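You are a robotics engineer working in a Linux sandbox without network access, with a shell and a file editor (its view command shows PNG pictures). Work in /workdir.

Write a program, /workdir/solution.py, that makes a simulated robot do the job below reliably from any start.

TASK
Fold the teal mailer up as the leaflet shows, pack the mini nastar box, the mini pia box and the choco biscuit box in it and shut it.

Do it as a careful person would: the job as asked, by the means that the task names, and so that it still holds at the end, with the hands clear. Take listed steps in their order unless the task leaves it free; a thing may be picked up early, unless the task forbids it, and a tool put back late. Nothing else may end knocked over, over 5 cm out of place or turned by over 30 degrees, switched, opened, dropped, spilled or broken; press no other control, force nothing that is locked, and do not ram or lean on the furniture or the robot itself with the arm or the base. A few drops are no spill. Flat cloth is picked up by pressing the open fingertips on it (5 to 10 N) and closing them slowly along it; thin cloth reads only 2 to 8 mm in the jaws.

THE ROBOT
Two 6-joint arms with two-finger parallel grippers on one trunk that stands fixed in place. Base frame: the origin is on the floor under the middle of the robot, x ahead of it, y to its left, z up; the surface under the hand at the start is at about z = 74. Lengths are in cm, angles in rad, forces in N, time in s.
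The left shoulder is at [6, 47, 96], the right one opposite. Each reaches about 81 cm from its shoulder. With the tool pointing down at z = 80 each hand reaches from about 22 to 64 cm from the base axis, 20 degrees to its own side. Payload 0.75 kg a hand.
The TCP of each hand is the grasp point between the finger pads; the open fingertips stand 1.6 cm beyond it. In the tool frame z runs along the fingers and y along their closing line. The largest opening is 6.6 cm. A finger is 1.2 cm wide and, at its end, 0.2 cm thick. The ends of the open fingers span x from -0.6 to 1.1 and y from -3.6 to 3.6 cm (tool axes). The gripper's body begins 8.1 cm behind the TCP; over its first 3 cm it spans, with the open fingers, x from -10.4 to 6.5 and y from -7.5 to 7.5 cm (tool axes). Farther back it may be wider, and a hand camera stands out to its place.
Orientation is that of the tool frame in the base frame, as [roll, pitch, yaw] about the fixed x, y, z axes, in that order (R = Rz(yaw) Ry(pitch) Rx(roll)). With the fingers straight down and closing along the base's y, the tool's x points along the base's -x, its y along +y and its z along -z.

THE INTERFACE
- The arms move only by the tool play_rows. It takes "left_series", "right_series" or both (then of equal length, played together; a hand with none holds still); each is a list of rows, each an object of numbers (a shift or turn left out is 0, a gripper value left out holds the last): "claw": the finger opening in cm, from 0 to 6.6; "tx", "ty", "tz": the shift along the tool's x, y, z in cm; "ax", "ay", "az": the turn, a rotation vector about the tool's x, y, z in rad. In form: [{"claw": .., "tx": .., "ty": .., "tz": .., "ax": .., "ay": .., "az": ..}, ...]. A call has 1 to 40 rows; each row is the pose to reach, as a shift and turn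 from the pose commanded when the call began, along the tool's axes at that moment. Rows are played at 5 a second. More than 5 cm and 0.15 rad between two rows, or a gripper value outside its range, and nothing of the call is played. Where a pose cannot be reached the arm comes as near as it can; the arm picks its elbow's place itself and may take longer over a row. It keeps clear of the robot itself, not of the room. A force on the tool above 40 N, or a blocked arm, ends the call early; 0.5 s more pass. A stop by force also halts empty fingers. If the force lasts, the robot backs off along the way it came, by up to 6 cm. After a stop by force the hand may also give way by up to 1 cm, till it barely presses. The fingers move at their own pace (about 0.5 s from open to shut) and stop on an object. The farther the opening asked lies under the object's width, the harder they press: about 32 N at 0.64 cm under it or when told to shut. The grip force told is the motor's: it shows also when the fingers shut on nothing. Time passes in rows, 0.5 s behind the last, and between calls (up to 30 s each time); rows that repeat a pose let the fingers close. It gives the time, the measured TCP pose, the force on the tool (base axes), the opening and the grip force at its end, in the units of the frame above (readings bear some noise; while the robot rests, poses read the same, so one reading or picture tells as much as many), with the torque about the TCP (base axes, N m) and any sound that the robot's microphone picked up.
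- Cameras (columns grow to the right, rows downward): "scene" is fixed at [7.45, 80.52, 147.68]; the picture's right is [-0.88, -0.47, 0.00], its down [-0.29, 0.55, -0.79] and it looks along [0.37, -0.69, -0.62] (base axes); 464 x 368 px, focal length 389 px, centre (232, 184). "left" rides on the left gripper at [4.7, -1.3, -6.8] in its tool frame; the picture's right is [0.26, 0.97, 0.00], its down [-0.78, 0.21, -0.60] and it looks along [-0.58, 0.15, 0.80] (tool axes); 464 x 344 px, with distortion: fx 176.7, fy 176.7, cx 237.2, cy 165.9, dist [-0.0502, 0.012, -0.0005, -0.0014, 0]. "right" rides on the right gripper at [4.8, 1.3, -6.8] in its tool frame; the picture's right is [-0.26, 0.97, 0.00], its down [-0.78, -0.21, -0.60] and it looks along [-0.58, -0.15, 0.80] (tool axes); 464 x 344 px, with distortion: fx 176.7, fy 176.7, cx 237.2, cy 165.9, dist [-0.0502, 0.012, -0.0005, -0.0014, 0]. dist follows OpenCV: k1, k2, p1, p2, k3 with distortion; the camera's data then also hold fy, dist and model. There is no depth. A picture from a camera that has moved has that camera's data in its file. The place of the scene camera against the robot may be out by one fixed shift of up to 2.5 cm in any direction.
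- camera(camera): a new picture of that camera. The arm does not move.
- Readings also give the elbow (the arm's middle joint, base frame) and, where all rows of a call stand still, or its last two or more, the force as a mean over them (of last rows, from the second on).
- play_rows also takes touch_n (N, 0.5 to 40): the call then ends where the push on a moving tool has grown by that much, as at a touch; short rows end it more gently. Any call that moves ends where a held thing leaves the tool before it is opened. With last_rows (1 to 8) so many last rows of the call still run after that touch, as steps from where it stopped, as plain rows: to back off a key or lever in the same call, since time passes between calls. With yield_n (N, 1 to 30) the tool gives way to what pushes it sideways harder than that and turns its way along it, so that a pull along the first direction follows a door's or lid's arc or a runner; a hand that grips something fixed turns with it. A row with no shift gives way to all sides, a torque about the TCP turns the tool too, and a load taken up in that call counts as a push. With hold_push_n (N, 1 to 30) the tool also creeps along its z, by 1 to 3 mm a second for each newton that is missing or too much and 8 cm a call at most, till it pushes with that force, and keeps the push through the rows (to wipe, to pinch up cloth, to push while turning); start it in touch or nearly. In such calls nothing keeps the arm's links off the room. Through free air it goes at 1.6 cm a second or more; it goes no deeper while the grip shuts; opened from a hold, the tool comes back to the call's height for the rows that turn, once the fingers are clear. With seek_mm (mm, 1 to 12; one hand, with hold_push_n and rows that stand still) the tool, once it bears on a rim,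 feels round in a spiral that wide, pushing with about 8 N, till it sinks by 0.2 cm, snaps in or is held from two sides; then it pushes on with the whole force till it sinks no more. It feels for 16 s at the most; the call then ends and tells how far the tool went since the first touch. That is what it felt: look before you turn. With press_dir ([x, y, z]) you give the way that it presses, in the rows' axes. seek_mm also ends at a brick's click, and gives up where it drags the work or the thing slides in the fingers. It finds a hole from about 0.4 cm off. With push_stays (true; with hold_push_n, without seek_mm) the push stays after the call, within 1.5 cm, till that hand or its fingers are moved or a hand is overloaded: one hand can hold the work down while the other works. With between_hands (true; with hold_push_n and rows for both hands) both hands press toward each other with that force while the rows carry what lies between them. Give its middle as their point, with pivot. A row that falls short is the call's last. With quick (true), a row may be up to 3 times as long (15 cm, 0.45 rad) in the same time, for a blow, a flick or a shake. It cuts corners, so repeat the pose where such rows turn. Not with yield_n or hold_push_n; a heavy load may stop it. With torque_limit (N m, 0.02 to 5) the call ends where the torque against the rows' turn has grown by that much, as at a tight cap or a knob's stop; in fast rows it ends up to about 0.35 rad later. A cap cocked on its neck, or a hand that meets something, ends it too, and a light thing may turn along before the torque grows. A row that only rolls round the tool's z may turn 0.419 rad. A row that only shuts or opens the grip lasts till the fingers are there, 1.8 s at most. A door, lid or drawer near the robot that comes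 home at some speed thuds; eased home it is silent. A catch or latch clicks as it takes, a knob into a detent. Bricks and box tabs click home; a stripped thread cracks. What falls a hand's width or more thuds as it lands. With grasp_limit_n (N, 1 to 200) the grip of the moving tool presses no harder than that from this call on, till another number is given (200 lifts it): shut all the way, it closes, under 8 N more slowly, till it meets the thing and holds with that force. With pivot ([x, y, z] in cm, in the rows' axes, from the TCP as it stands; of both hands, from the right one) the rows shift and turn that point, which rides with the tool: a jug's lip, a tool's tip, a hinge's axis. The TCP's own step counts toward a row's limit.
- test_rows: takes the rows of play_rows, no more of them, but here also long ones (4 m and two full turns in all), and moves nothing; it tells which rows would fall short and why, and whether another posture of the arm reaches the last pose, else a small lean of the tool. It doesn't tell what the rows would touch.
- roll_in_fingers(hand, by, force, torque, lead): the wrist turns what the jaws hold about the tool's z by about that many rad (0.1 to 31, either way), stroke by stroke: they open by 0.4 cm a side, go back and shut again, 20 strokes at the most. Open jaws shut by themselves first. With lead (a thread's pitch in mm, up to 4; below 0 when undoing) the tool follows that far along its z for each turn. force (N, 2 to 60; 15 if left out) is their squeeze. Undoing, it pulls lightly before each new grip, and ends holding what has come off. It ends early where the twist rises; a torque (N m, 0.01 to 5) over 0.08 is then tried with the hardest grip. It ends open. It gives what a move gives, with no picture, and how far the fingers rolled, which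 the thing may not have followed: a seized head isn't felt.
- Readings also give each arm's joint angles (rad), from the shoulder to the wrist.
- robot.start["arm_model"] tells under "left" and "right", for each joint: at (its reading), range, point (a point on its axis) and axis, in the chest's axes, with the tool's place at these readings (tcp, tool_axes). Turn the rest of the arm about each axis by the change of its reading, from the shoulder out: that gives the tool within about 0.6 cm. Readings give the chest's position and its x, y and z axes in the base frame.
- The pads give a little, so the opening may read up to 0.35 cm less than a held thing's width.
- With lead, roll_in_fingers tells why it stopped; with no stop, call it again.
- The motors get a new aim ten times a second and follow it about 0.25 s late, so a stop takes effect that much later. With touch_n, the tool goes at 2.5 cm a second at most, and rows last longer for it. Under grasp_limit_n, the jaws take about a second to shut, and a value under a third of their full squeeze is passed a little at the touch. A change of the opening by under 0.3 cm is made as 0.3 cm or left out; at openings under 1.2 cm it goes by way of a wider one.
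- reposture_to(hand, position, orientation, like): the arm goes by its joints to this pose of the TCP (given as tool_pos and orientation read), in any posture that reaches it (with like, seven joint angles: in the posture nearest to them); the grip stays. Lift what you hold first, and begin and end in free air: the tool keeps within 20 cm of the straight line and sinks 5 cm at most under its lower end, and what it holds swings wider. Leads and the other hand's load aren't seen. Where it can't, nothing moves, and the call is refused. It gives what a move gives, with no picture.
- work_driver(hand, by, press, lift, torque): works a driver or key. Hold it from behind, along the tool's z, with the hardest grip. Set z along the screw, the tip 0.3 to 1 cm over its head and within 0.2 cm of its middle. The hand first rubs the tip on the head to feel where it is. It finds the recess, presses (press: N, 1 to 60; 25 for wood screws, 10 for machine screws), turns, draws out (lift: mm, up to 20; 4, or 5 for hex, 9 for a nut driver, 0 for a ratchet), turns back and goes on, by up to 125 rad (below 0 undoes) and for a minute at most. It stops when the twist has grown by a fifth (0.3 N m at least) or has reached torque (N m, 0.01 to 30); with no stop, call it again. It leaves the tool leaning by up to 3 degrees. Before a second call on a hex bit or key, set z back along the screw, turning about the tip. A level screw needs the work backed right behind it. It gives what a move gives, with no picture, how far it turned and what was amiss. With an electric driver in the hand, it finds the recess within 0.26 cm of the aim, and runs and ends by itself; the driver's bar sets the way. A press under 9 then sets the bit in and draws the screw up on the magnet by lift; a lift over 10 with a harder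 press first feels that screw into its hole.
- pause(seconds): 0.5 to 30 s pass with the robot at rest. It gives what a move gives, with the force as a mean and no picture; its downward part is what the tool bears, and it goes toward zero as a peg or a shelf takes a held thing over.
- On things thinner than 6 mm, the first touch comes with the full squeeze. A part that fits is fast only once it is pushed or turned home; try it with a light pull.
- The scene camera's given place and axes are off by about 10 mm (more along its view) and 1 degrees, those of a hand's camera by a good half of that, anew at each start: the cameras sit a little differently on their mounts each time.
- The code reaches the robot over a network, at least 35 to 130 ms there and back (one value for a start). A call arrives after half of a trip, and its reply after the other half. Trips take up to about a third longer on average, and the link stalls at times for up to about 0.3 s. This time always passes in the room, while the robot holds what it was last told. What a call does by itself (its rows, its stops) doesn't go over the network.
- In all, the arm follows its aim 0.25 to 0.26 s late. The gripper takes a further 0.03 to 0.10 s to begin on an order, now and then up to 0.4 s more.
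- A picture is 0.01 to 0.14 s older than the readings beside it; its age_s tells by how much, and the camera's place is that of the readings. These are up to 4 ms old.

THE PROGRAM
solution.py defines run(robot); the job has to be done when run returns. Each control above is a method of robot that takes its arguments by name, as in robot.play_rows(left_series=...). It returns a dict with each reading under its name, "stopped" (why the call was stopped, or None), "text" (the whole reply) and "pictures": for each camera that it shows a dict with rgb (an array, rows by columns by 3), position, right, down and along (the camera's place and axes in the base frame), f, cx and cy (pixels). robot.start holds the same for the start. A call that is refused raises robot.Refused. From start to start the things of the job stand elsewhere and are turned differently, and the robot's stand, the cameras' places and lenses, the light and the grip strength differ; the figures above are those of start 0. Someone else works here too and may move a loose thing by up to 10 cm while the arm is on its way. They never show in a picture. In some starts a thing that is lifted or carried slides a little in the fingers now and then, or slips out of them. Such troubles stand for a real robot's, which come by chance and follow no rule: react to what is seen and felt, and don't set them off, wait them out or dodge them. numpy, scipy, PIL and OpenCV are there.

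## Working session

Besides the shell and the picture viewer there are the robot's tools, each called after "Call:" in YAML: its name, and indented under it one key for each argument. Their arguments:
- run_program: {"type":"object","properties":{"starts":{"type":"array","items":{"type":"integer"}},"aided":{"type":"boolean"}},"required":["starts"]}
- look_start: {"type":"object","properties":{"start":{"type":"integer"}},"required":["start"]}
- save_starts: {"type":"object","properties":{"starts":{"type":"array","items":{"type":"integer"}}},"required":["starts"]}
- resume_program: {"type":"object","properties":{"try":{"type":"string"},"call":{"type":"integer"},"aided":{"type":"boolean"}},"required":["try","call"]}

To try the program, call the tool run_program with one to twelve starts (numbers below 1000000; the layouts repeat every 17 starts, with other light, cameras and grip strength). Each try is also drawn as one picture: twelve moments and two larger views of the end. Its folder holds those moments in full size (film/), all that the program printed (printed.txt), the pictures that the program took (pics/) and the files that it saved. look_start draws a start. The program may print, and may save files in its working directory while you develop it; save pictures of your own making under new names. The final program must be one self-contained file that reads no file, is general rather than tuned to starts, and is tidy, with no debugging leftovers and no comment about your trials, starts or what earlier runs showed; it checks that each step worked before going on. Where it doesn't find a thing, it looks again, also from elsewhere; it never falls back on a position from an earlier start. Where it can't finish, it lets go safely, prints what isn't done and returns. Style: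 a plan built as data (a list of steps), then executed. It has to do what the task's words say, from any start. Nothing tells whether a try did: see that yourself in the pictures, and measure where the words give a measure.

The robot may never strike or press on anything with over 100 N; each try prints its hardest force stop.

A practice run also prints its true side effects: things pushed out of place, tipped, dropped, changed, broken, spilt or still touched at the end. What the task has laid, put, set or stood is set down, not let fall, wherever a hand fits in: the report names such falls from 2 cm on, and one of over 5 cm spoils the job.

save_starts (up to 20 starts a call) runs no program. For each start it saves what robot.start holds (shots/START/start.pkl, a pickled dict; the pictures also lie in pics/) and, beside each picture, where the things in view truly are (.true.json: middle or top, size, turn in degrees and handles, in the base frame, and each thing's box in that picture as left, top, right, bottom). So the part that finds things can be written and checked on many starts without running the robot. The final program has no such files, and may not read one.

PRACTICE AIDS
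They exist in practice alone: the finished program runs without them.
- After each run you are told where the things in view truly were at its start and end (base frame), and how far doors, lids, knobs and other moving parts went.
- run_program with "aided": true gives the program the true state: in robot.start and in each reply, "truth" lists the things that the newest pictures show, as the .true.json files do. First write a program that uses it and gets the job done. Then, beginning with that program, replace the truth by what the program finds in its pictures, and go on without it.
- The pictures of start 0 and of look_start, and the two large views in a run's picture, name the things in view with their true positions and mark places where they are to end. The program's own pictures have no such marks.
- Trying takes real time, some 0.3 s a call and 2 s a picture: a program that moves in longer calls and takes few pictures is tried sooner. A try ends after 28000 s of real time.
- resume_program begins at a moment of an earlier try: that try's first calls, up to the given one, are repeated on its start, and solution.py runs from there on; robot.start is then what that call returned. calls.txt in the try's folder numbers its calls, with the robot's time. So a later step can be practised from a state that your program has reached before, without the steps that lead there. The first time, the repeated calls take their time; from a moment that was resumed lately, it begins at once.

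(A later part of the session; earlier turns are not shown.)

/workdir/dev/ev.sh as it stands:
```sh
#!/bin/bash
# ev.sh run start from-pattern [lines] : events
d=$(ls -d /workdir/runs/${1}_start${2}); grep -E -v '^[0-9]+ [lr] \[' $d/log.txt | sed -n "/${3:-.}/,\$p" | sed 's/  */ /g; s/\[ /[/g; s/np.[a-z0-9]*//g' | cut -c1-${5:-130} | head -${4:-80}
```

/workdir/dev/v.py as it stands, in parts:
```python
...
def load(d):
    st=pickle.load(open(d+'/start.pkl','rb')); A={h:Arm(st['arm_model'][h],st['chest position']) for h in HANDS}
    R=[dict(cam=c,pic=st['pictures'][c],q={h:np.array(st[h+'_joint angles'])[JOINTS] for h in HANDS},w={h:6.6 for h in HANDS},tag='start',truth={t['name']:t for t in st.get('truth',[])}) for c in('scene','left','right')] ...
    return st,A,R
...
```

```bash
cd /workdir && cat src/handle.py src/bench.py
```

```text
WORKPLACES = [(37.3, y, yaw) for y, yaw in ((-1, -90), (-3, -90), (-3, -95), (-5, -95), (-5, -100), (-6, -100))]
ROOM = [mirrored([(31, -15), (31, 16)]), mirrored([(20, 16), (20, 31)])]     # the hands come low within this
ELBOW_ROOM = [mirrored([(30, 0), (30, 11), (20, 15)])]
FLAT_SPOTS = [(0, 0), (0, 25)] + mirrored([(20, 0), (13, 0), (6, -9), (6, 8.5), (10.6, 8.5), (10.5, 17), (5, 17)])
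FINGERS = [rectangle(4, 9.6)]
GRIP_HEIGHT = 0.85


class Handling:
    """The moves that shift the blank and carry the goods."""

    def choose_workplace(self):
        """The handiest place for the folding that keeps clear of the leaflet."""
        obstacles = grown(self.bench.fixtures & (MAP_X > 40), 2)
        return np.array(min(WORKPLACES, key=lambda pose: (footprint(BLANK + ELBOW_ROOM, [pose]) & obstacles).sum()))

    def route(self):
        """Poses through which the blank gets to the workplace, clear of the leaflet and of as many goods as may be."""
        start, obstacles, goods = self.box.pose, grown(self.bench.fixtures & (MAP_X > 40), 1.5), grown(self.bench.goods(), 1.5)
        way = self.workplace - start
        way[2] = wrap(way[2])

        def bent(dx, dy):
            return [start + f * way + np.sin(np.pi * f) * np.array([dx, dy, 0]) for f in np.linspace(0, 1, 11)]

        def cost(bend):
            swept = footprint(BLANK, bent(*bend))
            return 50 * (swept & obstacles).sum() + (swept & goods).sum() + 8 * np.hypot(*bend)

        return bent(*min(product((0, -3, 3), (0, -4, 4, -8, 8)), key=cost))

    def room(self):
        """The cells where no good may lie."""
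        return footprint(ROOM, [self.workplace]) | grown(footprint(BLANK, self.route()), 2)

    def in_the_way(self):
        room = self.room()
        return [name for name, place in self.bench.places.items()
                if place is None or (footprint([rectangle(*GOODS[name])], [place]) & room).any()]

    def has_room(self):
        return not self.in_the_way()

    def lies_square(self, slack=1.0):
        return (np.abs(wrap(self.box.pose - self.workplace)) < slack * np.array([0.8, 1.1, 2.6])).all()

    def is_flat(self):
        return all(abs(angle) < 8 for angle in self.box.angles.values())

    def drag_spots(self, hand):
        """Where a hand may press on the mailer to slide it."""
        if self.is_flat():
            return [(u, v, CARD + 0.25) for u, v in FLAT_SPOTS]
        if self.is_locked(hand):
            return [(SIDE[hand] * 8.3, -1.2, WALL_H + 0.5)] if self.box.angles['lid'] < 5 else []
        return [(SIDE[hand] * 14.5, 0, CARD + 0.25)] if self.box.angles[hand + ' outer'] < 10 else []

    def drag(self):
        """Press on the mailer with both hands and slide it along its route, as far as they reach."""
        poses, flat = np.array(self.route()), self.is_flat()

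        def on(hand, spot, pose):
            frame = Mailer(*Mailer(*pose).world(spot)[:2], MIDDLE.pose[2] if flat else pose[2], self.box.z)
            return frame.side_aim(hand, (0, 0, spot[2]), 0, 60, 90, 0, centred=True)

        def options(hand):
            for spot in self.drag_spots(hand):
                aims = [on(hand, spot, pose) for pose in poses]
                within = [self.rig.arms[hand].can(aim.but(9 * UP), aim, margin=1 + self.extra) for aim in aims]
                yield spot, np.array([aim.p for aim in aims]), np.array(within)

        def merit(pair):
            (_, left, left_can), (_, right, right_can) = pair
            count = np.cumprod(left_can & right_can & (left[:, 1] - right[:, 1] > 12)).sum()
            return count, min(np.linalg.norm(left[0] - right[0]), 30) - 0.1 * (left[:, 0] + right[:, 0]).max()

        pair = max(product(*map(options, HANDS)), key=merit, default=None)
        count = merit(pair)[0] if pair else 0
        if count < 3:
            raise Trouble('the hands cannot slide the mailer')
        spots, before = {hand: option[0] for hand, option in zip(HANDS, pair)}, self.box.pose.copy()
        dev.log('   drag', spots, count, poses[count - 1])  #DEV
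        for hand in HANDS:
            self.park(hand)
        self.inspect('right', shift=0.2)
        if np.abs(self.box.pose - before).max() > 2:
            return
        for hand in HANDS:
            self.press(hand, on(hand, spots[hand], poses[0]), 11)
        length = max(np.linalg.norm(np.diff(path[:count], axis=0), axis=1).sum() for _, path, _ in pair)
        way = [lookup(dict(enumerate(poses)), k) for k in np.linspace(0, count - 1, int(length / 0.7) + 4)]
        aims = {hand: [on(hand, spots[hand], pose) for pose in way + way[-1:] * 2] for hand in HANDS}
        self.rig.together({hand: [b.but(push=4 * unit(b.p - a.p + 1e-6 * UP) * [1, 1, 0] - 11 * UP) for a, b in zip(course, course[1:])]
                           for hand, course in aims.items()})
        self.box.pose = np.array([*way[-1][:2], wrap(way[-1][2])])
        for hand in HANDS:
            self.leave(hand, up=8)
            self.park(hand)
        self.inspect('right', shift=1.5)

    def grip_at(self, place, height, lean, claw=0.0):
        """The aim that has a good at this place between the fingers, the tool leaning along the good."""
        return Mailer(*place, self.box.z).aim((0, 0, height), heading(0, 90 - lean), (0, 1, 0), claw, (1, 0, 0), centred=True)

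    def hands_for(self, place):
        return HANDS if place[1] > self.workplace[1] else HANDS[::-1]

    def grips(self, hand, place):
        """The ways (turned place, lean) in which the hand can take a good there, the most upright first."""
        for lean, turn in product((0, -12, 12, -24), (0, 180)):
            aim = self.grip_at(np.add(place, (0, 0, turn)), GRIP_HEIGHT, lean)
            if self.rig.arms[hand].can(aim.but(8 * UP), aim, margin=1.5 + self.extra):
                yield np.add(place, (0, 0, turn)), lean

    def locate(self, name):
        """Look at a good from above; if it is not there, look for it all over the table. Returns the hand above it."""
        for _ in range(3):
            place = self.bench.places[name]
            if place is not None:
                hand, before = self.hands_for(place)[0], place
                aims = [self.grip_at(place, GRIP_HEIGHT, lean, OPEN).but(11 * UP) for place, lean in islice(self.grips(hand, place), 1)]
                self.rig.swing(hand, aims[0] if aims else self.overlook(hand, place))
                view = self.picture(hand)
                self.belief.place(view)
                place = self.bench.places[name] = self.bench.find(name, [view], near=before)
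                dev.good(self, name, place)  #DEV
                if dev.DRY: place = self.bench.places[name] = before  #DEV
                if place is not None and np.hypot(*(place - before)[:2]) < 2:
                    return hand
            if place is None:
                views = self.tour(MIDDLE, SURVEY[:2] + SURVEY[-1:])
                for view in views:
                    self.belief.place(view)
                self.bench.places[name] = self.bench.find(name, views)
        raise Trouble(f'the {name} was not found')

    def fingertips_on(self, hand, place, height, claw):
        """An aim for pressing on a spot, the fingers side by side as the robot sees them, leaning as need be."""
        for lean, turn in product((0, 12, 24, 36), (0, 180)):
            toward = unit([*(self.rig.arms[hand].points[1][:2] - place[:2]), 0])
            if place[0] < 30:
                toward = np.array([1.0, 0, 0])
            aim = Mailer(0, 0, 0, self.box.z).aim((*place[:2], height), UP * cosd(lean) + toward * sind(lean),
                                                  np.cross(toward, UP), claw, toward * cosd(turn), centred=True)
            if self.rig.arms[hand].can(aim.but(6 * UP), aim, margin=1.5 + self.extra):
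                return aim
        raise Trouble(f'the {hand} hand cannot reach {place[:2].round()}')

    def overlook(self, hand, place):
        return self.fingertips_on(hand, place, GOOD_HEIGHT + 8, OPEN)

    def is_free(self, name, hand, place):
        """Whether the fingers can get round a good at that place."""
        others = self.bench.goods(but=name) | footprint(BLANK[:1] if self.locked else BLANK, [self.box.pose]) * bool(self.locked)
        return not (footprint(FINGERS, [place]) & others).any() and any(self.grips(hand, place))

    def slide(self, hand, name):
        """Press on a good that cannot be taken where it lies, and slide it to where it can."""
        place, outline = self.bench.places[name], [rectangle(*GOODS[name])]
        obstacles = self.bench.goods(but=name) | footprint(BLANK[:1] if self.locked else BLANK, [self.box.pose])
        obstacles = grown(obstacles, 0.7) | self.bench.fixtures & (MAP_X > 40)
        shifts = [length * heading(azimuth, 0) for length in (3, 5, 8, 12) for azimuth in range(0, 360, 30)]
        shifts.sort(key=lambda d: (footprint(outline, [place + d * f for f in (0.5, 1)]) & obstacles).sum() // 4)
        shift = next((d for d in shifts if all(self.is_free(name, hand, place + d * f) for f in (0.7, 1))), None)
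        if shift is None:
            raise Trouble(f'the {name} cannot be taken')
        aim = self.fingertips_on(hand, place, GOOD_HEIGHT, 3)
        self.reach(hand, aim.but(0.6 * UP), up=6)
        self.rig.touch_down(hand, 1.6)
        self.rig.go(hand, self.rig.arms[hand].aim.but(shift, push=3 * unit(shift) - 6 * UP), step=0.8)
        self.leave(hand, up=6)
        self.bench.places[name] = place + shift

    def carry(self, name, course):
        """Take a good and set it down at the end of the course, a list of (place, height of the fingertips).

        course is a function of the hand that gives such lists, the best first."""
        hand = self.locate(name)
        for _ in range(3):
            if not self.is_free(name, hand, self.bench.places[name]):
                self.slide(hand, name)
                hand = self.locate(name)
        rig, arm = self.rig, self.rig.arms[hand]
        grips = list(self.grips(hand, self.bench.places[name]))
        for stations, (place, lean), turn in ((c, g, t) for c in course(hand) for g in grips for t in (0, 180)):
            first = self.grip_at(place, GRIP_HEIGHT, lean)
            aims = [self.grip_at(np.add(station, (0, 0, turn)), height, lean) for station, height in stations]
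            if abs(wrap(stations[0][0][2] + turn - place[2])) < 135 and arm.can(first.but(3 * UP), *aims, margin=1.5):
                break
        else:
            raise Trouble(f'there is no way to carry the {name}')
        dev.log('   carry', hand, place, lean, stations[-1], turn)  #DEV
        self.reach(hand, first.but(2.5 * UP, claw=OPEN), up=5)
        rig.trim(hand)
        low = arm.aim.but(-2.5 * UP)
        rig.go(hand, low, step=0.6)
        rig.grip(hand, 0, limit=GOOD_GRIP, rest=6)
        width = arm.width
        dev.log('   width', width)  #DEV
        held = abs(width - GOODS[name][1] + 0.2) < 0.5
        if dev.DRY: held, width = True, 4.8  #DEV
        try:
            rig.loaded = True
            held = held and rig.go(hand, first.but(3 * UP), *aims[:-1], step=2)
            if held:
                rig.trim(hand)
                held = rig.go(hand, arm.aim.but(aims[-1].p - aims[-2].p), step=0.8, rest=2)
        except Trouble:
            high = max(aim.p[2] for aim in aims) * UP
            rig.go(hand, *[aim.but(high - aim.p * UP, claw=0) for aim in (arm.aim, first)], first)
            raise
        finally:
            rig.loaded = False
        rig.grip(hand, width + 0.6 if held else OPEN, limit=GOOD_GRIP)
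        self.bench.places[name] = np.array(stations[-1][0] if held else [*arm.aim.p[:2], place[2]])
        self.leave(hand, up=10)
        rig.grip(hand, OPEN, rest=0)
        return hand

    def clear_away(self):
        """Carry the goods that are in the way to the nearest free places."""
        for name in GOODS:
            if self.bench.places[name] is None:
                self.retire(self.locate(name))
        for name in sorted(self.in_the_way(), key=lambda name: -self.bench.places[name][0]):
            def course(hand):
                here, spots = self.bench.places[name], []
                taken = np.float32(self.room() | self.bench.fixtures | self.bench.unseen | grown(self.bench.goods(but=name), 2))
                for yaw in range(0, 180, 30):
                    covered = cv2.filter2D(taken, -1, stencil([rectangle(*np.add(GOODS[name], 2.4))], yaw, 8))
                    free = (covered < 0.5) & (MAP_X % 2 == 0) & (MAP_Y % 2 == 0) & (MAP_X > 27)
                    spots += [np.array([x, y, yaw]) for x, y in zip(MAP_X[free], MAP_Y[free])]
                shoulder = self.rig.arms[hand].points[1][:2]
                spots = [spot for spot in spots if np.hypot(*(spot[:2] - shoulder)) < 56]
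                spots.sort(key=lambda spot: np.hypot(*(spot - here)[:2]) + abs(wrap(spot[2] - here[2], 180)) / 30)
                return [[(spot, GRIP_HEIGHT + 3), (spot, GRIP_HEIGHT + 0.1)] for spot in spots[:30]]

            self.retire(OTHER[self.hands_for(self.bench.places[name])[0]])
            hand = self.carry(name, course)
            self.locate(name)
            self.retire(hand)

    def pack(self, name):
        """Lay a good in the box, on those that are in it."""
        box, level = self.box, CARD + GOOD_HEIGHT * len(self.packed)

        def course(hand):
            return [[(np.array([*box.world((SIDE[hand] * u, 0, 0))[:2], box.pose[2]]), height) for u, height in
                     ((23, 4), (17, 10.3), (0, 10.3), (0, max(2.45, level + GRIP_HEIGHT + 0.2)))]]

        if self.extra and self.look_inside('right', name, level):
            return
        hand = self.carry(name, course)
        self.look_inside(hand, name, level)

    def look_inside(self, hand, name, level):
        """Look into the box from above, and note the good as packed if it lies there."""
        box = self.box
        self.rig.swing(hand, box.side_aim(hand, (SIDE[hand] * 2, -1, 13), 0, 84, 90, OPEN, centred=True))
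        view = self.picture(hand)
        self.belief.absorb(view)
        place = self.bench.find(name, [view], level, near=box.pose, radius=4)
        dev.good(self, name, place)  #DEV
        if dev.DRY: place = box.pose  #DEV
        if place is not None and (np.abs(box.local([*place[:2], 0])[:2]) < (5, 3.5)).all():
            self.packed.append(name)
            self.bench.places[name] = None
        self.park(hand)
        self.inspect(hand)
        return name in self.packed

    def is_packed(self, name):
        return name in self.packed


# The table and the goods. Colours are told by their hue against that of the table.
GOODS = {'mini nastar box': (11.0, 5.0), 'mini pia box': (10.5, 5.2), 'choco biscuit box': (10.0, 4.8)}
GOOD_HEIGHT = 1.6


def rectangle(length, width):
    return np.array([(-1, -1), (1, -1), (1, 1), (-1, 1)]) * [length / 2, width / 2]


def footprint(outlines, poses):
    """The cells of the map that the outlines cover at any of the poses."""
    cells = np.zeros(MAP_X.shape, np.uint8)
    for x, y, yaw in poses:
        R = rot(UP * np.radians(yaw))[:2, :2]
        for outline in outlines:
            corners = (np.array(outline) @ R.T + [x - MAP_X[0, 0], y - MAP_Y[0, 0]]) / CELL
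            cv2.fillConvexPoly(cells, np.int32(16 * corners[:, ::-1]), 1, shift=4)
    return cells > 0


def grown(cells, margin):
    return cv2.distanceTransform(np.uint8(~cells), cv2.DIST_L2, 3) * CELL <= margin


def hues(view):
    return np.log((view.rgb[..., [0, 2]] + 8) / (view.rgb[..., 1:2] + 8))


class Bench:
    """Finds the goods and the free part of the table."""

    def __init__(self, views, box):
        self.box = box
        samples = {view.hand: [] for view in views}
        for view in views:
            _, _, pixels, normals, _ = view.expected_edges(Shape(box))
            column, row = np.int32(np.clip(pixels + 5 * normals, 0, view.size - 1)).T
            samples[view.hand] += list(hues(view)[row, column][view.rgb[row, column, 0] > 70])
        every = sum(samples.values(), [])
        self.table_hue = {hand: np.median(found if len(found) > 30 else every, axis=0) for hand, found in samples.items()}
        kinds = [self.sort(view) for view in views]
        bare = sum(v.top_down(k['table'] | k['card'], box.z) for v, k in zip(views, kinds))
        seen = sum(v.top_down(~k['robot'], box.z) for v, k in zip(views, kinds))
        self.places = {name: self.find(name, views) for name in GOODS}
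        taken = (bare < 0.45 * seen) & (seen > 0.5) & ~grown(self.goods(), 2.5)
        taken = cv2.morphologyEx(np.uint8(taken), cv2.MORPH_OPEN, np.ones((3, 3)))
        self.fixtures = cv2.morphologyEx(taken, cv2.MORPH_CLOSE, np.ones((13, 13))) > 0
        self.unseen = seen < 0.5

    def goods(self, but=None):
        """The cells that the goods cover."""
        cells = np.zeros(MAP_X.shape, bool)
        for name, place in self.places.items():
            if place is not None and name != but:
                cells |= footprint([rectangle(*GOODS[name])], [place])
        return cells

    def sort(self, view):
        """Masks of what the pixels show."""
        hue = hues(view)
        red, blue = (hue - self.table_hue[view.hand]).transpose(2, 0, 1)
        robot = (view.rgb.max(axis=2) < 85) & (np.abs(hue).max(axis=2) < 0.13) & (red < -0.02)
        table = np.hypot(np.where(red < 0, 0.6 * red, red), blue) < 0.05
        nastar, pia, choco = GOODS
        return {'robot': robot, 'table': table, 'card': view.teal > 0.12,
                nastar: (blue < -0.2) & (red < 0.15), pia: (red > 0.1) & (blue > 0.15),
                choco: (red > 0.02) & (red < 0.4) & (np.abs(blue) < 0.12) & ~table}

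    def find(self, name, views, height=0.0, near=None, radius=15):
        """The place (x, y, yaw) of a good that lies at this height over the table, or None."""
        kinds, outline, z = [self.sort(view) for view in views], rectangle(*GOODS[name]), self.box.z + height
        bare = [k['table'] | k['card'] for k in kinds]
        evidence = sum(v.top_down(k[name] - 0.5 * b, z + GOOD_HEIGHT) for v, k, b in zip(views, kinds, bare))
        evidence /= np.maximum(1, sum(v.top_down(~k['robot'], z + GOOD_HEIGHT) for v, k in zip(views, kinds)))
        if near is not None:
            evidence[np.hypot(MAP_X - near[0], MAP_Y - near[1]) > radius + 6] = 0
        area, *place = best_place(evidence, [outline], range(0, 180, 6), 7)
        if area < 7:
            return None
        corners = np.array([(u, v, w) for u, v in outline for w in (0, GOOD_HEIGHT)])
        middle = np.array([*place[:2], z])
        weights = [(v, np.where(b, -1, np.where(k[name], 1, 0.7 * ~k['robot'])))
                   for v, k, b in zip(views, kinds, bare) if v.within(v.project(middle)) and (middle - v.p) @ v.R[:, 2] > 8]

        def silhouette(view, pose):
            hull = cv2.convexHull(np.int32(16 * view.project(Mailer(*pose, z).world(corners)).clip(-2e3, 2e3)))
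            return cv2.fillConvexPoly(np.zeros(view.card.shape, np.uint8), hull, 1, shift=4), cv2.contourArea(hull) / 256

        def misfit(pose):
            return -sum(weight[silhouette(view, pose)[0] > 0].sum() for view, weight in weights)

        simplex = np.array(place) + np.vstack([np.zeros(3), np.diag([0.7, 0.7, 6])])
        best = minimize(misfit, place, method='Nelder-Mead', options={'initial_simplex': simplex, 'xatol': 0.05, 'fatol': 5})
        fills = [weight[mask > 0].sum() / full for view, weight in weights for mask, full in [silhouette(view, best.x)]]
        self.fill = max(fills, default=0)  #DEV
        return best.x if max(fills, default=0) > 0.6 else None
```

```bash
cd /workdir && cat src/vision.py src/track.py
```

```text
# Seeing. The outline of the folded panels is laid over a picture and drawn to the edges of the teal card in it.
NAMES = list(PANELS)
HINGED = NAMES[1:]
CELL = 0.5
MAP_X, MAP_Y = np.meshgrid(np.arange(8, 84, CELL), np.arange(-68, 68, CELL), indexing='ij')


def outline_samples(step=0.45):
    """Points along the outline of every panel: panel, place in the blank, outward normal, whether the edge is cut."""
    rows = []
    for index, (name, (parent, _, _, outline)) in enumerate(PANELS.items()):
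        corners = np.array(outline, float)
        joined = [np.float32(o) for n, (p, _, _, o) in PANELS.items() if p == name or n == parent]
        for a, b in zip(corners, np.roll(corners, -1, axis=0)):
            length, along = np.linalg.norm(b - a), unit(b - a)
            normal = np.array([along[1], -along[0]])
            normal *= np.sign(normal @ (a - corners.mean(axis=0)))
            for t in np.linspace(0.25, length - 0.25, max(1, int(length / step))):
                point = a + t * along
                cut = all(cv2.pointPolygonTest(o, tuple(point + 0.15 * normal), False) < 0 for o in joined)
                notch = name == 'front' or name.endswith('inner')
                if not (cut and notch and min(abs(point)) < 1.3):
                    rows.append([index, *point, CARD / 2, *normal, 0, cut])
    rows = np.array(rows)
    return rows[:, 0].astype(int), rows[:, 1:4], rows[:, 4:7], rows[:, 7] > 0


def half_planes(outline):
    corners = np.array(outline, float)
    along = np.roll(corners, -1, axis=0) - corners
    normals = np.c_[along[:, 1], -along[:, 0]] / np.linalg.norm(along, axis=1)[:, None]
    normals *= np.sign(((corners - corners.mean(axis=0)) * normals).sum(axis=1))[:, None]
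    return normals, (normals * corners).sum(axis=1)


EDGE_PANEL, EDGE_POINT, EDGE_NORMAL, EDGE_CUT = outline_samples()
BOUNDS = [half_planes(outline) for _, _, _, outline in PANELS.values()]


def lineage(name):
    return [name] + lineage(PANELS[name][0]) if PANELS[name][0] else []


MOVED_BY = np.array([[hinge in lineage(name) for hinge in HINGED] for name in NAMES])


class Shape:
    """The panels of the mailer in the base frame."""

    def __init__(self, box):
        poses = [panel_pose(name, box.angles) for name in NAMES]
        self.R = np.array([box.R @ R for R, _ in poses])
        self.t = box.world([t for _, t in poses])
        self.axes = np.array([R @ PANELS[name][2] for name, R in zip(HINGED, self.R[1:])])
        self.pivots = np.array([R @ [*PANELS[name][1], CARD / 2] for name, R in zip(HINGED, self.R[1:])]) + self.t[1:]

    def first_hit(self, origin, rays, margin=0.0):
        """For each ray, the multiple of its length at which it meets a panel, and which one that is."""
        hits = np.full((len(NAMES), len(rays)), np.inf)
        for hit, R, t, (normals, limits) in zip(hits, self.R, self.t, BOUNDS):
            start, way = (origin - t) @ R, rays @ R
            depth = (CARD / 2 - start[2]) / np.where(np.abs(way[:, 2]) < 1e-9, 1e-9, way[:, 2])
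            inside = ((start[:2] + depth[:, None] * way[:, :2]) @ normals.T < limits + margin).all(axis=1)
            hit[inside & (depth > 0)] = depth[inside & (depth > 0)]
        return hits.min(axis=0), hits.argmin(axis=0)


class View:
    """A picture, and where its camera is believed to have been."""

    def __init__(self, picture, hand=None, arm=None):
        self.f = np.array([picture['f'], picture.get('fy', picture['f'])])
        self.centre = np.array([picture['cx'], picture['cy']])
        self.dist = np.array(picture.get('dist', np.zeros(5)), float)
        self.p = np.array(picture['position'], float)
        self.R = Rotation.from_matrix(np.column_stack([picture[k] for k in ('right', 'down', 'along')])).as_matrix()
        self.hand, self.q = hand, arm and arm.q
        p, R = arm.chain(arm.q)[:2] if arm else (np.zeros(3), np.eye(3))
        self.mount = R.T @ (self.p - p), R.T @ self.R
        self.rgb = cv2.GaussianBlur(np.float32(picture['rgb']), (0, 0), 0.6)
        red, green, blue = self.rgb.transpose(2, 0, 1)
        self.teal = (green - red) / (green + red + 16)
        self.size = np.array(red.shape[::-1])
        self.dark = self.rgb.max(axis=2) < 80
        self.card = np.float32(np.where(self.teal > 0.2, 1, np.where(self.dark, 0, -1)))

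    def project(self, points):
        local = (points - self.p) @ self.R
        x, y = np.moveaxis(local[..., :2] / np.maximum(local[..., 2:], 0.01), -1, 0)
        k1, k2, p1, p2, k3 = self.dist
        r = np.minimum(x * x + y * y, 6)
        gain = 1 + k1 * r + k2 * r ** 2 + k3 * r ** 3
        x, y = x * gain + 2 * p1 * x * y + p2 * (r + 2 * x * x), y * gain + p1 * (r + 2 * y * y) + 2 * p2 * x * y
        return np.stack([x, y], axis=-1) * self.f + self.centre

    def rays(self, pixels):
        matrix = np.array([[self.f[0], 0, self.centre[0]], [0, self.f[1], self.centre[1]], [0, 0, 1]])
        flat = cv2.undistortPoints(np.array(pixels, float).reshape(-1, 1, 2), matrix, self.dist)[:, 0]
        return np.c_[flat, np.ones(len(flat))] @ self.R.T

    def within(self, pixels, margin=4):
        return ((pixels > margin) & (pixels < self.size - 1 - margin)).all(axis=-1)

    def sample(self, image, pixels):
        return map_coordinates(image, [pixels[..., 1], pixels[..., 0]], order=1, mode='nearest')

    def top_down(self, image, z):
        """The image laid on the map of the table, at the height z; zero where the picture does not reach."""
        points = np.dstack([MAP_X, MAP_Y, np.full(MAP_X.shape, z)])
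        pixels = np.float32(self.project(points))
        seen = self.within(pixels, 1) & ((points - self.p) @ self.R[:, 2] > 3)
        return cv2.remap(np.float32(image), pixels[..., 0], pixels[..., 1], cv2.INTER_LINEAR) * seen

    def expected_edges(self, shape):
        """Where the teal ends, against the room or the brown cut edge: samples, points, pixels, normals, thinness."""
        R = shape.R[EDGE_PANEL]
        points = np.einsum('nij,nj->ni', R, EDGE_POINT) + shape.t[EDGE_PANEL]
        out, sight = np.einsum('nij,nj->ni', R, EDGE_NORMAL), self.p - points
        face = R[:, :, 2] * np.sign((R[:, :, 2] * sight).sum(axis=1))[:, None] * CARD / 2
        pixels = self.project(points + face)
        along = self.project(points + face + 0.05 * np.cross(R[:, :, 2], out)) - pixels
        normals = np.c_[along[:, 1], -along[:, 0]] / (np.linalg.norm(along, axis=1)[:, None] + 1e-9)
        normals *= np.sign(((self.project(points + face + 0.05 * out) - pixels) * normals).sum(axis=1))[:, None]
        band = ((self.project(points - face) - pixels) * normals).sum(axis=1)
        depth, panel = shape.first_hit(self.p, -sight - 0.1 * out)
        seen = (panel == EDGE_PANEL) | ((1 - depth) * np.linalg.norm(sight, axis=1) < 0.2)
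        seen &= self.within(pixels) & (-sight @ self.R[:, 2] > 4) & (np.linalg.norm(along, axis=1) > 0.06)
        index = np.flatnonzero(seen)
        if not len(index):
            return index, points[index], pixels[index], normals[index], index > 0
        beyond = pixels[index] + normals[index] * (np.maximum(band[index], 0)[:, None] + 2.5)
        backed = np.isfinite(shape.first_hit(self.p, self.rays(beyond), 0.1)[0])
        wide = np.isfinite(shape.first_hit(self.p, self.rays(pixels[index] - 2.5 * normals[index]), 0.1)[0])
        thin = backed & (band[index] < 3)
        keep = wide & (~backed | EDGE_CUT[index] & (band[index] > 0.7))
        index, thin = index[keep], thin[keep]
        lift = np.where(thin, 0, np.where(EDGE_CUT[index] | (band[index] < 0), 1, -0.7))
        points = points[index] + lift[:, None] * face[index]
        return index, points, self.project(points), normals[index], thin

    def find_edges(self, pixels, normals, thin, reach):
        """How far along its normal each expected edge truly lies, in pixels; NaN where none is found."""
        steps = np.arange(-np.ceil(reach.max()) - 3, np.ceil(reach.max()) + 3.1, 0.5)
        lines = pixels[:, None] + normals[:, None] * steps[:, None]
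        teal, red, green = (self.sample(image, lines) for image in (self.teal, self.rgb[..., 0], self.rgb[..., 1]))
        warm = red - green

        def at(values, shift):
            return values[:, 6 + shift:values.shape[1] - 6 + shift]

        solid = (at(red, 5) > 70) | (at(warm, 4) > 0.12 * at(red, 4) + 2)
        step = (at(warm, 1) - at(warm, -1)) * ((at(teal, -5) > 0.18) & (at(teal, 4) < 0.1) & solid)
        ridge = np.minimum(at(red, 0) - at(red, -5), at(red, 0) - at(red, 5)) * (np.minimum(at(teal, -5), at(teal, 5)) > 0.15)
        ridge = (ridge > 6) * (at(red, 0) - (at(red, -3) + at(red, 3)) / 2)
        score = np.where(thin[:, None], ridge, step)
        distance = np.abs(steps[6:-6]) / reach[:, None]
        best = (np.minimum(score, 12 + 0.2 * score) * (1.6 - distance) * (distance <= 1)).argmax(axis=1)
        rows, best = np.arange(len(best)), np.clip(best, 2, score.shape[1] - 3)
        best += np.argmax([score[rows, best + k] for k in (-1, 0, 1)], axis=0) - 1
        before, peak, after = (score[rows, best + k] for k in (-1, 0, 1))
        offsets = steps[6:-6][best] + np.clip(0.25 * (before - after) / np.minimum(before - 2 * peak + after, -1e-6), -0.3, 0.3)
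        return np.where((peak > 3) & self.within(pixels + normals * offsets[:, None]), offsets, np.nan)

    def gradients(self, points, normals):
        """Pixels that each point moves along its normal for a shift of 1 cm along x, y and z."""
        pixels = self.project(points)
        return np.stack([((self.project(points + 0.01 * e) - pixels) * normals).sum(axis=1) for e in np.eye(3)], axis=1) * 100


def stencil(outlines, yaw, radius):
    """The outlines, turned by yaw, drawn round the middle of a square of map cells."""
    half = int(radius / CELL)
    image = np.zeros((2 * half + 1, 2 * half + 1), np.float32)
    for outline in outlines:
        cells = np.array(outline) @ rot(UP * np.radians(yaw))[:2, :2].T / CELL + half
        cv2.fillConvexPoly(image, np.int32(16 * cells[:, ::-1]), 1, shift=4)
    return image


def best_place(evidence, outlines, yaws, radius):
    """Where on the map the outlines cover the most evidence: that amount in square cm, x, y and yaw."""
    found = []
    for yaw in yaws:
        score = cv2.filter2D(evidence, -1, stencil(outlines, yaw, radius), borderType=cv2.BORDER_CONSTANT)
        found.append((score.max() * CELL ** 2, MAP_X.flat[score.argmax()], MAP_Y.flat[score.argmax()], yaw))
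    return max(found)


BLANK = [outline for _, _, _, outline in PANELS.values()]


class Belief:
    """A Kalman filter over the mailer's place and folds, the arms' joint offsets and the cameras' mounts."""

    POSE, HEIGHT, FOLDS, SCENE, SIZE = slice(0, 3), 3, slice(4, 20), slice(44, 50), 50
    JOINT = {'left': slice(20, 26), 'right': slice(32, 38)}
    MOUNT = {'left': slice(26, 32), 'right': slice(38, 44)}
    WOBBLE = np.array([0.08] * 3 + [0.0045] * 3)

    def __init__(self, arms, box):
        self.arms, self.box = arms, box
        self.errors = np.zeros(self.SIZE - 20)
        arm = np.r_[np.radians([0.8, 0.8, 0.8, 2.5, 3, 4]), [0.7] * 3, [0.012] * 3]
        self.P = np.diag(np.r_[2.5, 2.5, 4, 0.7, [0.2] * 16, arm, arm, [1.5] * 3, [0.02] * 3] ** 2)

    @property
    def state(self):
        return np.r_[self.box.pose, self.box.z, [self.box.angles[name] for name in HINGED], self.errors]

    def adopt(self, x):
        self.box.pose, self.box.z, self.errors = x[self.POSE].copy(), x[self.HEIGHT], x[20:self.SIZE].copy()
        self.box.angles.update((name, min(angle, farthest(name))) for name, angle in zip(HINGED, x[self.FOLDS]))

    def commit(self, x, P):
        self.adopt(x)
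        self.P = P
        for hand, arm in self.arms.items():
            arm.calibrate(x[self.JOINT[hand]])

    def doubt(self, shift, turn):
        """The mailer may have been moved by about that much."""
        self.P[self.POSE, self.POSE] += np.diag([shift, shift, turn]) ** 2

    def loosen(self, name, degrees):
        """All that is known of a fold is its present value, give or take that much."""
        index = 4 + HINGED.index(name)
        self.P[index, :] = self.P[:, index] = 0
        self.P[index, index] = degrees ** 2

    def touch(self, hand, height):
        """The fingertips, pointing down, rest on something of this height."""
        p, _, axes, points = self.arms[hand].tip(self.arms[hand].q)
        J = np.zeros(self.SIZE)
        J[self.JOINT[hand]], J[self.HEIGHT] = np.cross(axes, p - points)[:, 2], -1
        error = self.box.z + height - p[2]
        dev.log('   touch error', hand, round(error, 2))  #DEV
        if abs(error) < 0.6:
            gain = self.P @ J / (J @ self.P @ J + 0.05 ** 2)
            self.commit(self.state + gain * error, self.P - np.outer(gain, J @ self.P))

    def place(self, view, x=None):
        """Put the view's camera where the state has it. Returns (index, axis, point) for all that turns or shifts it."""
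        x = np.r_[self.state, np.zeros(6)] if x is None else x
        if view.hand is None:
            block, p, R, turns = self.SCENE, np.zeros(3), np.eye(3), []
            pivot = view.mount[0]
        else:
            block = self.MOUNT[view.hand]
            p, R, axes, points = self.arms[view.hand].chain(view.q + x[self.JOINT[view.hand]])
            turns, pivot = list(zip(range(self.SIZE)[self.JOINT[view.hand]], axes, points)), p - 10 * R[:, 2]
        wobble = rot(x[-3:])
        view.p = pivot + x[-6:-3] + wobble @ (p + R @ (view.mount[0] + x[block][:3]) - pivot)
        view.R = wobble @ R @ rot(x[block][3:]) @ view.mount[1]
        for k in range(3):
            turns += [(block.start + k, R[:, k], None), (block.start + 3 + k, R[:, k], view.p),
                      (self.SIZE + k, np.eye(3)[k], None), (self.SIZE + 3 + k, np.eye(3)[k], pivot)]
        return turns

    def slopes(self, view, turns, shape, index, points, normals):
        """How the expected edges move in the picture with each part of the state."""
        G = view.gradients(points, normals)
        J = np.zeros((len(points), self.SIZE + 6))
        J[:, [0, 1, 3]] = G
        J[:, 2] = np.radians(np.cross(points - self.box.world([0, 0, 0]), G)[:, 2])
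        J[:, self.FOLDS] = np.radians((np.cross(points[:, None] - shape.pivots, G[:, None]) * shape.axes).sum(axis=2))
        J[:, self.FOLDS] *= MOVED_BY[EDGE_PANEL[index]]
        for column, axis, point in turns:
            J[:, column] = -(G if point is None else np.cross(points - point, G)) @ axis
        return J

    def fit(self, view, ignore=()):
        """Draw the state to the edges in the view. Returns it, its covariance and the share of edges that were found."""
        before = self.state
        prior, information = np.r_[before, np.zeros(6)], np.linalg.inv(block_diag(self.P, np.diag(self.WOBBLE ** 2)))
        x, spread, P, share = prior.copy(), np.linalg.inv(information), None, 0.0
        for stage in range(8):
            self.adopt(x)
            turns, shape = self.place(view, x), Shape(self.box)
            edges = view.expected_edges(shape)
            used = ~MOVED_BY[EDGE_PANEL[edges[0]]][:, [HINGED.index(name) for name in ignore]].any(axis=1)
            index, points, pixels, normals, thin = (part[used] for part in edges)
            if len(index) < 10:
                break
            J = self.slopes(view, turns, shape, index, points, normals)
            reach = np.clip(np.minimum(2.5 * np.sqrt((J @ spread * J).sum(axis=1)), 36) * 0.6 ** stage, 2, None)
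            offsets = view.find_edges(pixels, normals, thin, reach)
            found = np.isfinite(offsets)
            J, offsets, scale = J[found], offsets[found], reach[found] / 4
            step = np.zeros(len(x))
            for attempt in range(4):
                weight = 1 / (scale ** 2 + (offsets - J @ step) ** 2 * (0.1 if attempt == 0 else 1)) / max(1, len(J) / 25)
                H = information + J.T @ (J * weight[:, None])
                step = np.linalg.solve(H, J.T @ (weight * offsets) + information @ (prior - x))
            x += step
            if reach.max() <= 2 and stage > 1:
                clear = view.sample(np.float32(view.dark), pixels + 4 * normals) < 0.5
                P, share = np.linalg.inv(H)[:-6, :-6], (np.abs(offsets - J @ step) < 1).sum() / max(clear.sum(), 30)
                self.debug = dict(n=len(index), clear=clear.sum(), found=found.sum(), rms=np.median(np.abs(offsets - J @ step)) if len(J) else 9, wobble=x[-6:], chi=(x - prior) @ information @ (x - prior))  #DEV
                break
        self.adopt(before)
        return x, P, share

    def absorb(self, view, ignore=(), least=0.4):
        """Learn from the view if enough of the mailer's edges are found in it."""
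        self.debug = {}  #DEV
        x, P, share = self.fit(view, ignore)
        self.debug['share'] = share  #DEV
        if share >= least:
            self.commit(x, P)
        self.place(view)
        return share >= least

    def search(self, view):
        """Look for the mailer in a wide circle round its last place."""
        self.place(view)
        shape, outlines, box = Shape(self.box), [], self.box
        for R, t, outline in zip(shape.R, shape.t, BLANK):
            corners = np.array(outline) @ R[:, :2].T + t
            drop = np.minimum((view.p[2] - box.z) / np.maximum(view.p[2] - corners[:, 2:], 0.1), 3)
            outlines.append(box.local(view.p + (corners - view.p) * drop)[:, :2])
        near = np.hypot(MAP_X - box.pose[0], MAP_Y - box.pose[1]) < 45
        area, *pose = best_place(view.top_down(view.card, box.z) * near, outlines, box.pose[2] + np.arange(-120, 121, 4), 45)
        before, P = box.pose, self.P.copy()
        box.pose = np.array(pose)
        self.doubt(2, 5)
        if area > 60 and self.absorb(view, least=0.5):
            return True
        box.pose, self.P = before, P
        return False

    def agreement(self, view):
        """How well the mailer, as it is believed to be, explains the view."""
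        shape = Shape(self.box)
        index, _, pixels, normals, thin = view.expected_edges(shape)
        score = 0.0
        if len(index):
            offsets = view.find_edges(pixels, normals, thin, np.full(len(index), 3))
            clear = view.sample(np.float32(view.dark), pixels + 4 * normals) < 0.5
            score = np.where(np.isfinite(offsets), 1 - offsets ** 2 / 15, -0.4 * clear).sum()
        mask = np.zeros(view.card.shape, np.uint8)
        for R, t, outline in zip(shape.R, shape.t, BLANK):
            cv2.fillConvexPoly(mask, np.int32(16 * view.project(np.array(outline) @ R[:, :2].T + t).clip(-2e3, 2e3)), 1, shift=4)
        return score + view.card[mask > 0].sum() * (np.linalg.norm(view.p - self.box.world([0, 0, 5])) / view.f[0]) ** 2

    def scan(self, view, names, guesses):
        """Find the angles of these folds, starting from the expected ones and from each of the other guesses."""
        expected, results = dict(self.box.angles), []

        def rate(angles):
            self.box.angles.update(angles)
            return self.agreement(view) - sum(min(abs(angles[n] - expected[n]) / 8, 3) for n in names)

        for guess in [{}, *guesses][:1 if len(names) == 1 else None]:
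            angles = {**expected, **{name: guess[name] for name in names if name in guess}}
            for name in names:
                known = [other[name] for other in (expected, *guesses) if name in other]
                values = np.arange(min(max(known) + 21, farthest(name)), min(known) - 22, -3.5)
                angles = max(({**angles, name: a} for a in values), key=rate)
            results.append(angles)
        self.box.angles.update(max(results, key=rate))
```

```bash
cd /workdir && ls dev && cat dev/build.sh && cat dev/dry.py && cat dev/feas.py && cat dev/dr.sh dev/drall.sh
```

```text
__pycache__
a1.py
a2.py
a3.py
a4.py
a5.py
a6.py
a7.py
a8.py
b1.py
b2.py
build.sh
build2.sh
c1.py
c2.py
c3.py
c4.py
c5.py
c6.py
c7.py
cn.sh
dev.py
dr.sh
drall.sh
dry.py
e1.py
e2.py
e2.sh
e3.py
e4.py
e5.py
e6.py
e7.py
ed.py
env.py
ev.sh
f1.py
feas.py
leaf.py
leaflets.pkl
lg.sh
lib0.py
lib1.py
lib2.py
mont.py
opt.py
ortho.py
proto.py
q.py
rolls.py
shape.py
sq.sh
survey.py
v.py
vis0.py
x1.py
#!/bin/bash
# build.sh "<RESUME>" "<UNTIL>" "<more settings>"
cd /workdir
{ echo "import sys; sys.path.insert(0,'/workdir/dev'); import dev, types"; cat src/{core,model,vision,track,bench,fold,handle,plan,job}.py; echo "dev.RESUME=${1:-None}; dev.UNTIL=${2:-None}; ${3:-pass}"; echo "dev.M=types.SimpleNamespace(**globals())"; } > solution.py
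"""dry run: S=layout [W=x,y,yaw] python3 dev/dry.py"""
import sys,pickle,runpy,os,glob,numpy as np
os.chdir('/workdir'); sys.path[:0]=['/workdir','/workdir/dev']; import rect,dev
g=runpy.run_path('/workdir/solution.py'); S=int(os.environ.get('S',5)); M=dev.M
class Fake:
    Refused=KeyboardInterrupt
    def __init__(s):
        s.start=pickle.load(open(f'/workdir/shots/{S}/start.pkl','rb')); s.r=dict(s.start); s.r['text']=''; s.r['stopped']=None; s.T=rect.truth(S)
    def dry(s,rig):
        for h,a in rig.arms.items():
            q=np.zeros(7); q[M.JOINTS]=a.q_aim; s.r[h+'_joint angles']=q; s.r[h+'_gripper_width']=a.aim.claw
    def play_rows(s,**k):
        s.r['clock']+=.5+.2*len(k.get('left_series',k.get('right_series'))); return dict(s.r)
    def camera(s,camera): return s.start
    def pause(s,seconds): s.r['clock']+=seconds; return dict(s.r)
def survey(self):
    V=[self.picture(c) for c in('scene','left','right')]; t=self.robot.T['teal mailer']; b=M.Mailer(*t['centre'][:2],t['yaw']); B=M.Belief(self.rig.arms,b)
    for v in V: B.absorb(v)
    for v in V: B.place(v)
    self.bench=M.Bench(V,b); self.bench.unseen=(M.MAP_Y<-58)|(M.MAP_Y>56); self.bench.fixtures&=(M.MAP_X>45)&(M.MAP_Y>-8); b.pose=np.array([*t['centre'][:2],t['yaw']],float); b.z=74.; b.angles={n:0. for n in b.angles}
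    self.box=b; self.belief=B; B.absorb=B.touch=lambda *a,**k:True
    for a in self.rig.arms.values(): a.calibrate(np.zeros(6))
    for n in M.GOODS: t=self.robot.T.get(n,dict(centre=[40,-40],yaw=0)); self.bench.places[n]=np.array([*t['centre'][:2],t['yaw']],float)
    self.bench.find=lambda n,*a,**k:self.bench.places[n]
    for h in M.HANDS: self.retire(h)
    self.tour(M.MIDDLE,M.SURVEY); self.workplace=np.array(eval(os.environ['W']),float) if 'W' in os.environ else self.choose_workplace(); dev.log('workplace',self.workplace)
M.Job.survey=survey; M.Rig.touch_down=lambda *a,**k:0; M.Rig.learn=lambda *a:0; dev.checkpoint=lambda n:dev.log('==',n)
D='/tmp/dry'+os.environ.get('D',''); os.makedirs(D,exist_ok=True); [os.remove(f) for f in glob.glob(D+'/*.png')]; f=Fake(); dev.LEAF=pickle.load(open('dev/leaflets.pkl','rb')).get(S); os.chdir(D); dev.DRY=True; dev.QUIET=True; dev.save=lambda:0; g['run'](f)
print(''.join(l for l in open('log.txt') if not l.startswith('==')),'dry time',f.r['clock'])
pickle.dump(dev.CLOUD,open('cloud.pkl','wb'))
"""which steps fail (reach, joint limits, stand) with the mailer at a pose"""
import sys,pickle,runpy,os,numpy as np,itertools,time
os.chdir('/workdir'); sys.path[:0]=['/workdir','/workdir/dev']; import dev
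g=runpy.run_path('/workdir/solution.py'); M=dev.M
class Fake:
    Refused=KeyboardInterrupt
    def __init__(s):
        s.start=pickle.load(open(f'/workdir/shots/0/start.pkl','rb')); s.r=dict(s.start); s.r['text']=''; s.r['stopped']=None
    def dry(s,rig):
        for h,a in rig.arms.items():
            q=np.zeros(7); q[M.JOINTS]=a.q_aim; s.r[h+'_joint angles']=q; s.r[h+'_gripper_width']=a.aim.claw
    def play_rows(s,**k): return dict(s.r)
    def camera(s,camera): return s.start
    def pause(s,seconds): return dict(s.r)
BAD=[]; CUR=['']
def check(rig,h,track):
    a=rig.arms[h]
    for q,aim in track[::2]+track[-1:]:
        if ((aim.p+M.HULL@aim.R.T)[:,::2]<M.STAND).all(axis=1).any(): BAD.append(CUR[0]+':stand')
    q,aim=track[-1]; p,_,axes,points=a.tip(q); sent=q+np.cross(axes,p-points)@aim.push/100/M.STIFFNESS
    if (sent>a.high+.015).any() or (sent<a.low-.015).any(): BAD.append(CUR[0]+':lim'+h[0])
dev.check=check; dev.DRY=dev.QUIET=True; dev.log=lambda *a:0; dev.moved=lambda *a:0; M.Rig.learn=lambda *a:0; dev.start=lambda r:r.start
M.Job.inspect=lambda s,*a,**k:dev.dry_lock(s)
def one(pose):
    BAD.clear(); job=M.Job(Fake()); job.box=M.Mailer(*pose); job.bench=True; M.Job.workplace=property(lambda s:np.array(pose),lambda s,v:0)
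    job.park('left'); job.park('right'); names=[t for t,_ in M.PLAN]; done=set()
    for task,steps in M.PLAN[names.index('raise the front wall'):]:
        for st in steps:
            if st.hand is None or str(st.move) in done and st.move[0] in('pry','crease_flap'): continue
            done.add(str(st.move)); CUR[0]=st.hand[0]+'.'+st.move[0][:9].replace('crease_','c_')+(dev.short(st.move[1]) if len(st.move)>1 and isinstance(st.move[1],str) else '')
            try: job.change_hold(st.hold and (M.OTHER[st.hand],*st.hold))
            except M.Trouble: BAD.append(CUR[0]+':hold'); job.recover()
            try: getattr(job,st.move[0])(st.hand,*st.move[1:]); job.park(st.hand)
            except M.Trouble: BAD.append(CUR[0]); job.recover()
            job.box.angles.update(job.outcome); dev.dry_lock(job)
    return pose,list(dict.fromkeys(BAD))
if __name__=='__main__':
    import multiprocessing as mp
    with mp.Pool(2) as P:
        for pose,bad in P.imap(one,list(itertools.product(*eval(sys.argv[1])))): print(pose,' '.join(bad),flush=True)
#!/bin/bash
cd /workdir; python3 dev/dry.py | grep -v -E '^   (width|good|dwell)' | awk '/^- /{h=$0;next}{if(h!=""){print h;h=""};print}' | awk '{k=$0; gsub(/[-0-9.@ ]/,"",k)} k!=p{print} {p=k}' | cut -c1-150
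#!/bin/bash
cd /workdir; export OMP_NUM_THREADS=1 OPENBLAS_NUM_THREADS=1
echo ${@:-$(seq 0 16)} | tr ' ' '\n' | xargs -P2 -I{} sh -c 'S={} D=_{} TH=0.3 python3 dev/dry.py > /tmp/dr_{}.txt 2>&1'
for s in ${@:-$(seq 0 16)}; do echo "#$s $(grep -E '^workplace' /tmp/dr_$s.txt | tr -s ' ') carries $(grep -c carry /tmp/dr_$s.txt) drags $(grep -c 'None drag' /tmp/dr_$s.txt) $(grep -E 'TROUBLE|Error|dry time' /tmp/dr_$s.txt| tr '\n' ' ' | cut -c1-120)"; grep CLOSE /tmp/dr_$s.txt | grep -v 'inner:0' | cut -c1-110; done
```

```bash
cd /workdir && cat dev/head.py 2>/dev/null || ls dev/*.py; cat dev/ed.py; cat dev/e2.sh; python3 -c "
import pickle,numpy as np
d=pickle.load(open('dev/leaflets.pkl','rb'))
for k,v in d.items(): print(k,v)
"
```

```text
dev/a1.py
dev/a2.py
dev/a3.py
dev/a4.py
dev/a5.py
dev/a6.py
dev/a7.py
dev/a8.py
dev/b1.py
dev/b2.py
dev/c1.py
dev/c2.py
dev/c3.py
dev/c4.py
dev/c5.py
dev/c6.py
dev/c7.py
dev/dev.py
dev/dry.py
dev/e1.py
dev/e2.py
dev/e3.py
dev/e4.py
dev/e5.py
dev/e6.py
dev/e7.py
dev/ed.py
dev/env.py
dev/f1.py
dev/feas.py
dev/leaf.py
dev/lib0.py
dev/lib1.py
dev/lib2.py
dev/mont.py
dev/opt.py
dev/ortho.py
dev/proto.py
dev/q.py
dev/rolls.py
dev/shape.py
dev/survey.py
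dev/v.py
dev/vis0.py
dev/x1.py
def _p(f): return f if '.' in f else f'/workdir/src/{f}.py'
def sub(f,a,b,c=1):
    f=_p(f); s=open(f).read(); assert a in s,(f,a); open(f,'w').write(s.replace(a,b) if c==0 else s.replace(a,b,c))
def between(f,a,b,new):
    f=_p(f); s=open(f).read(); i=s.index(a); j=s.index(b,i) if b else len(s); open(f,'w').write(s[:i]+new+s[j:])
#!/bin/bash
# e2.sh run start from lines drop-regex
/workdir/dev/ev.sh $1 $2 "$3" ${4:-60} 400 | sed -E "s/ (${5:-[lr][fb]e|[lr][ito]})=-?[0-9]+//g; s/ peek / /" | cut -c1-${6:-130}
9 (76.7, 34.3, -90.0)
6 (65.3, 39.6, -81.0)
3 (71.0, 40.2, -91.0)
16 (71.6, 42.2, -93.0)
13 (61.1, 29.6, -81.0)
10 (71.0, 28.1, -85.0)
12 (68.1, 34.2, -71.0)
11 (67.7, 20.2, -88.0)
2 (60.9, 44.9, -85.0)
0 (72.3, 35.6, -96.0)
8 (71.8, 29.7, -97.0)
5 (65.6, 43.9, -92.0)
7 (65.7, 28.6, -93.0)
4 (70.9, 20.9, -79.0)
1 (74.3, 18.6, -97.0)
```

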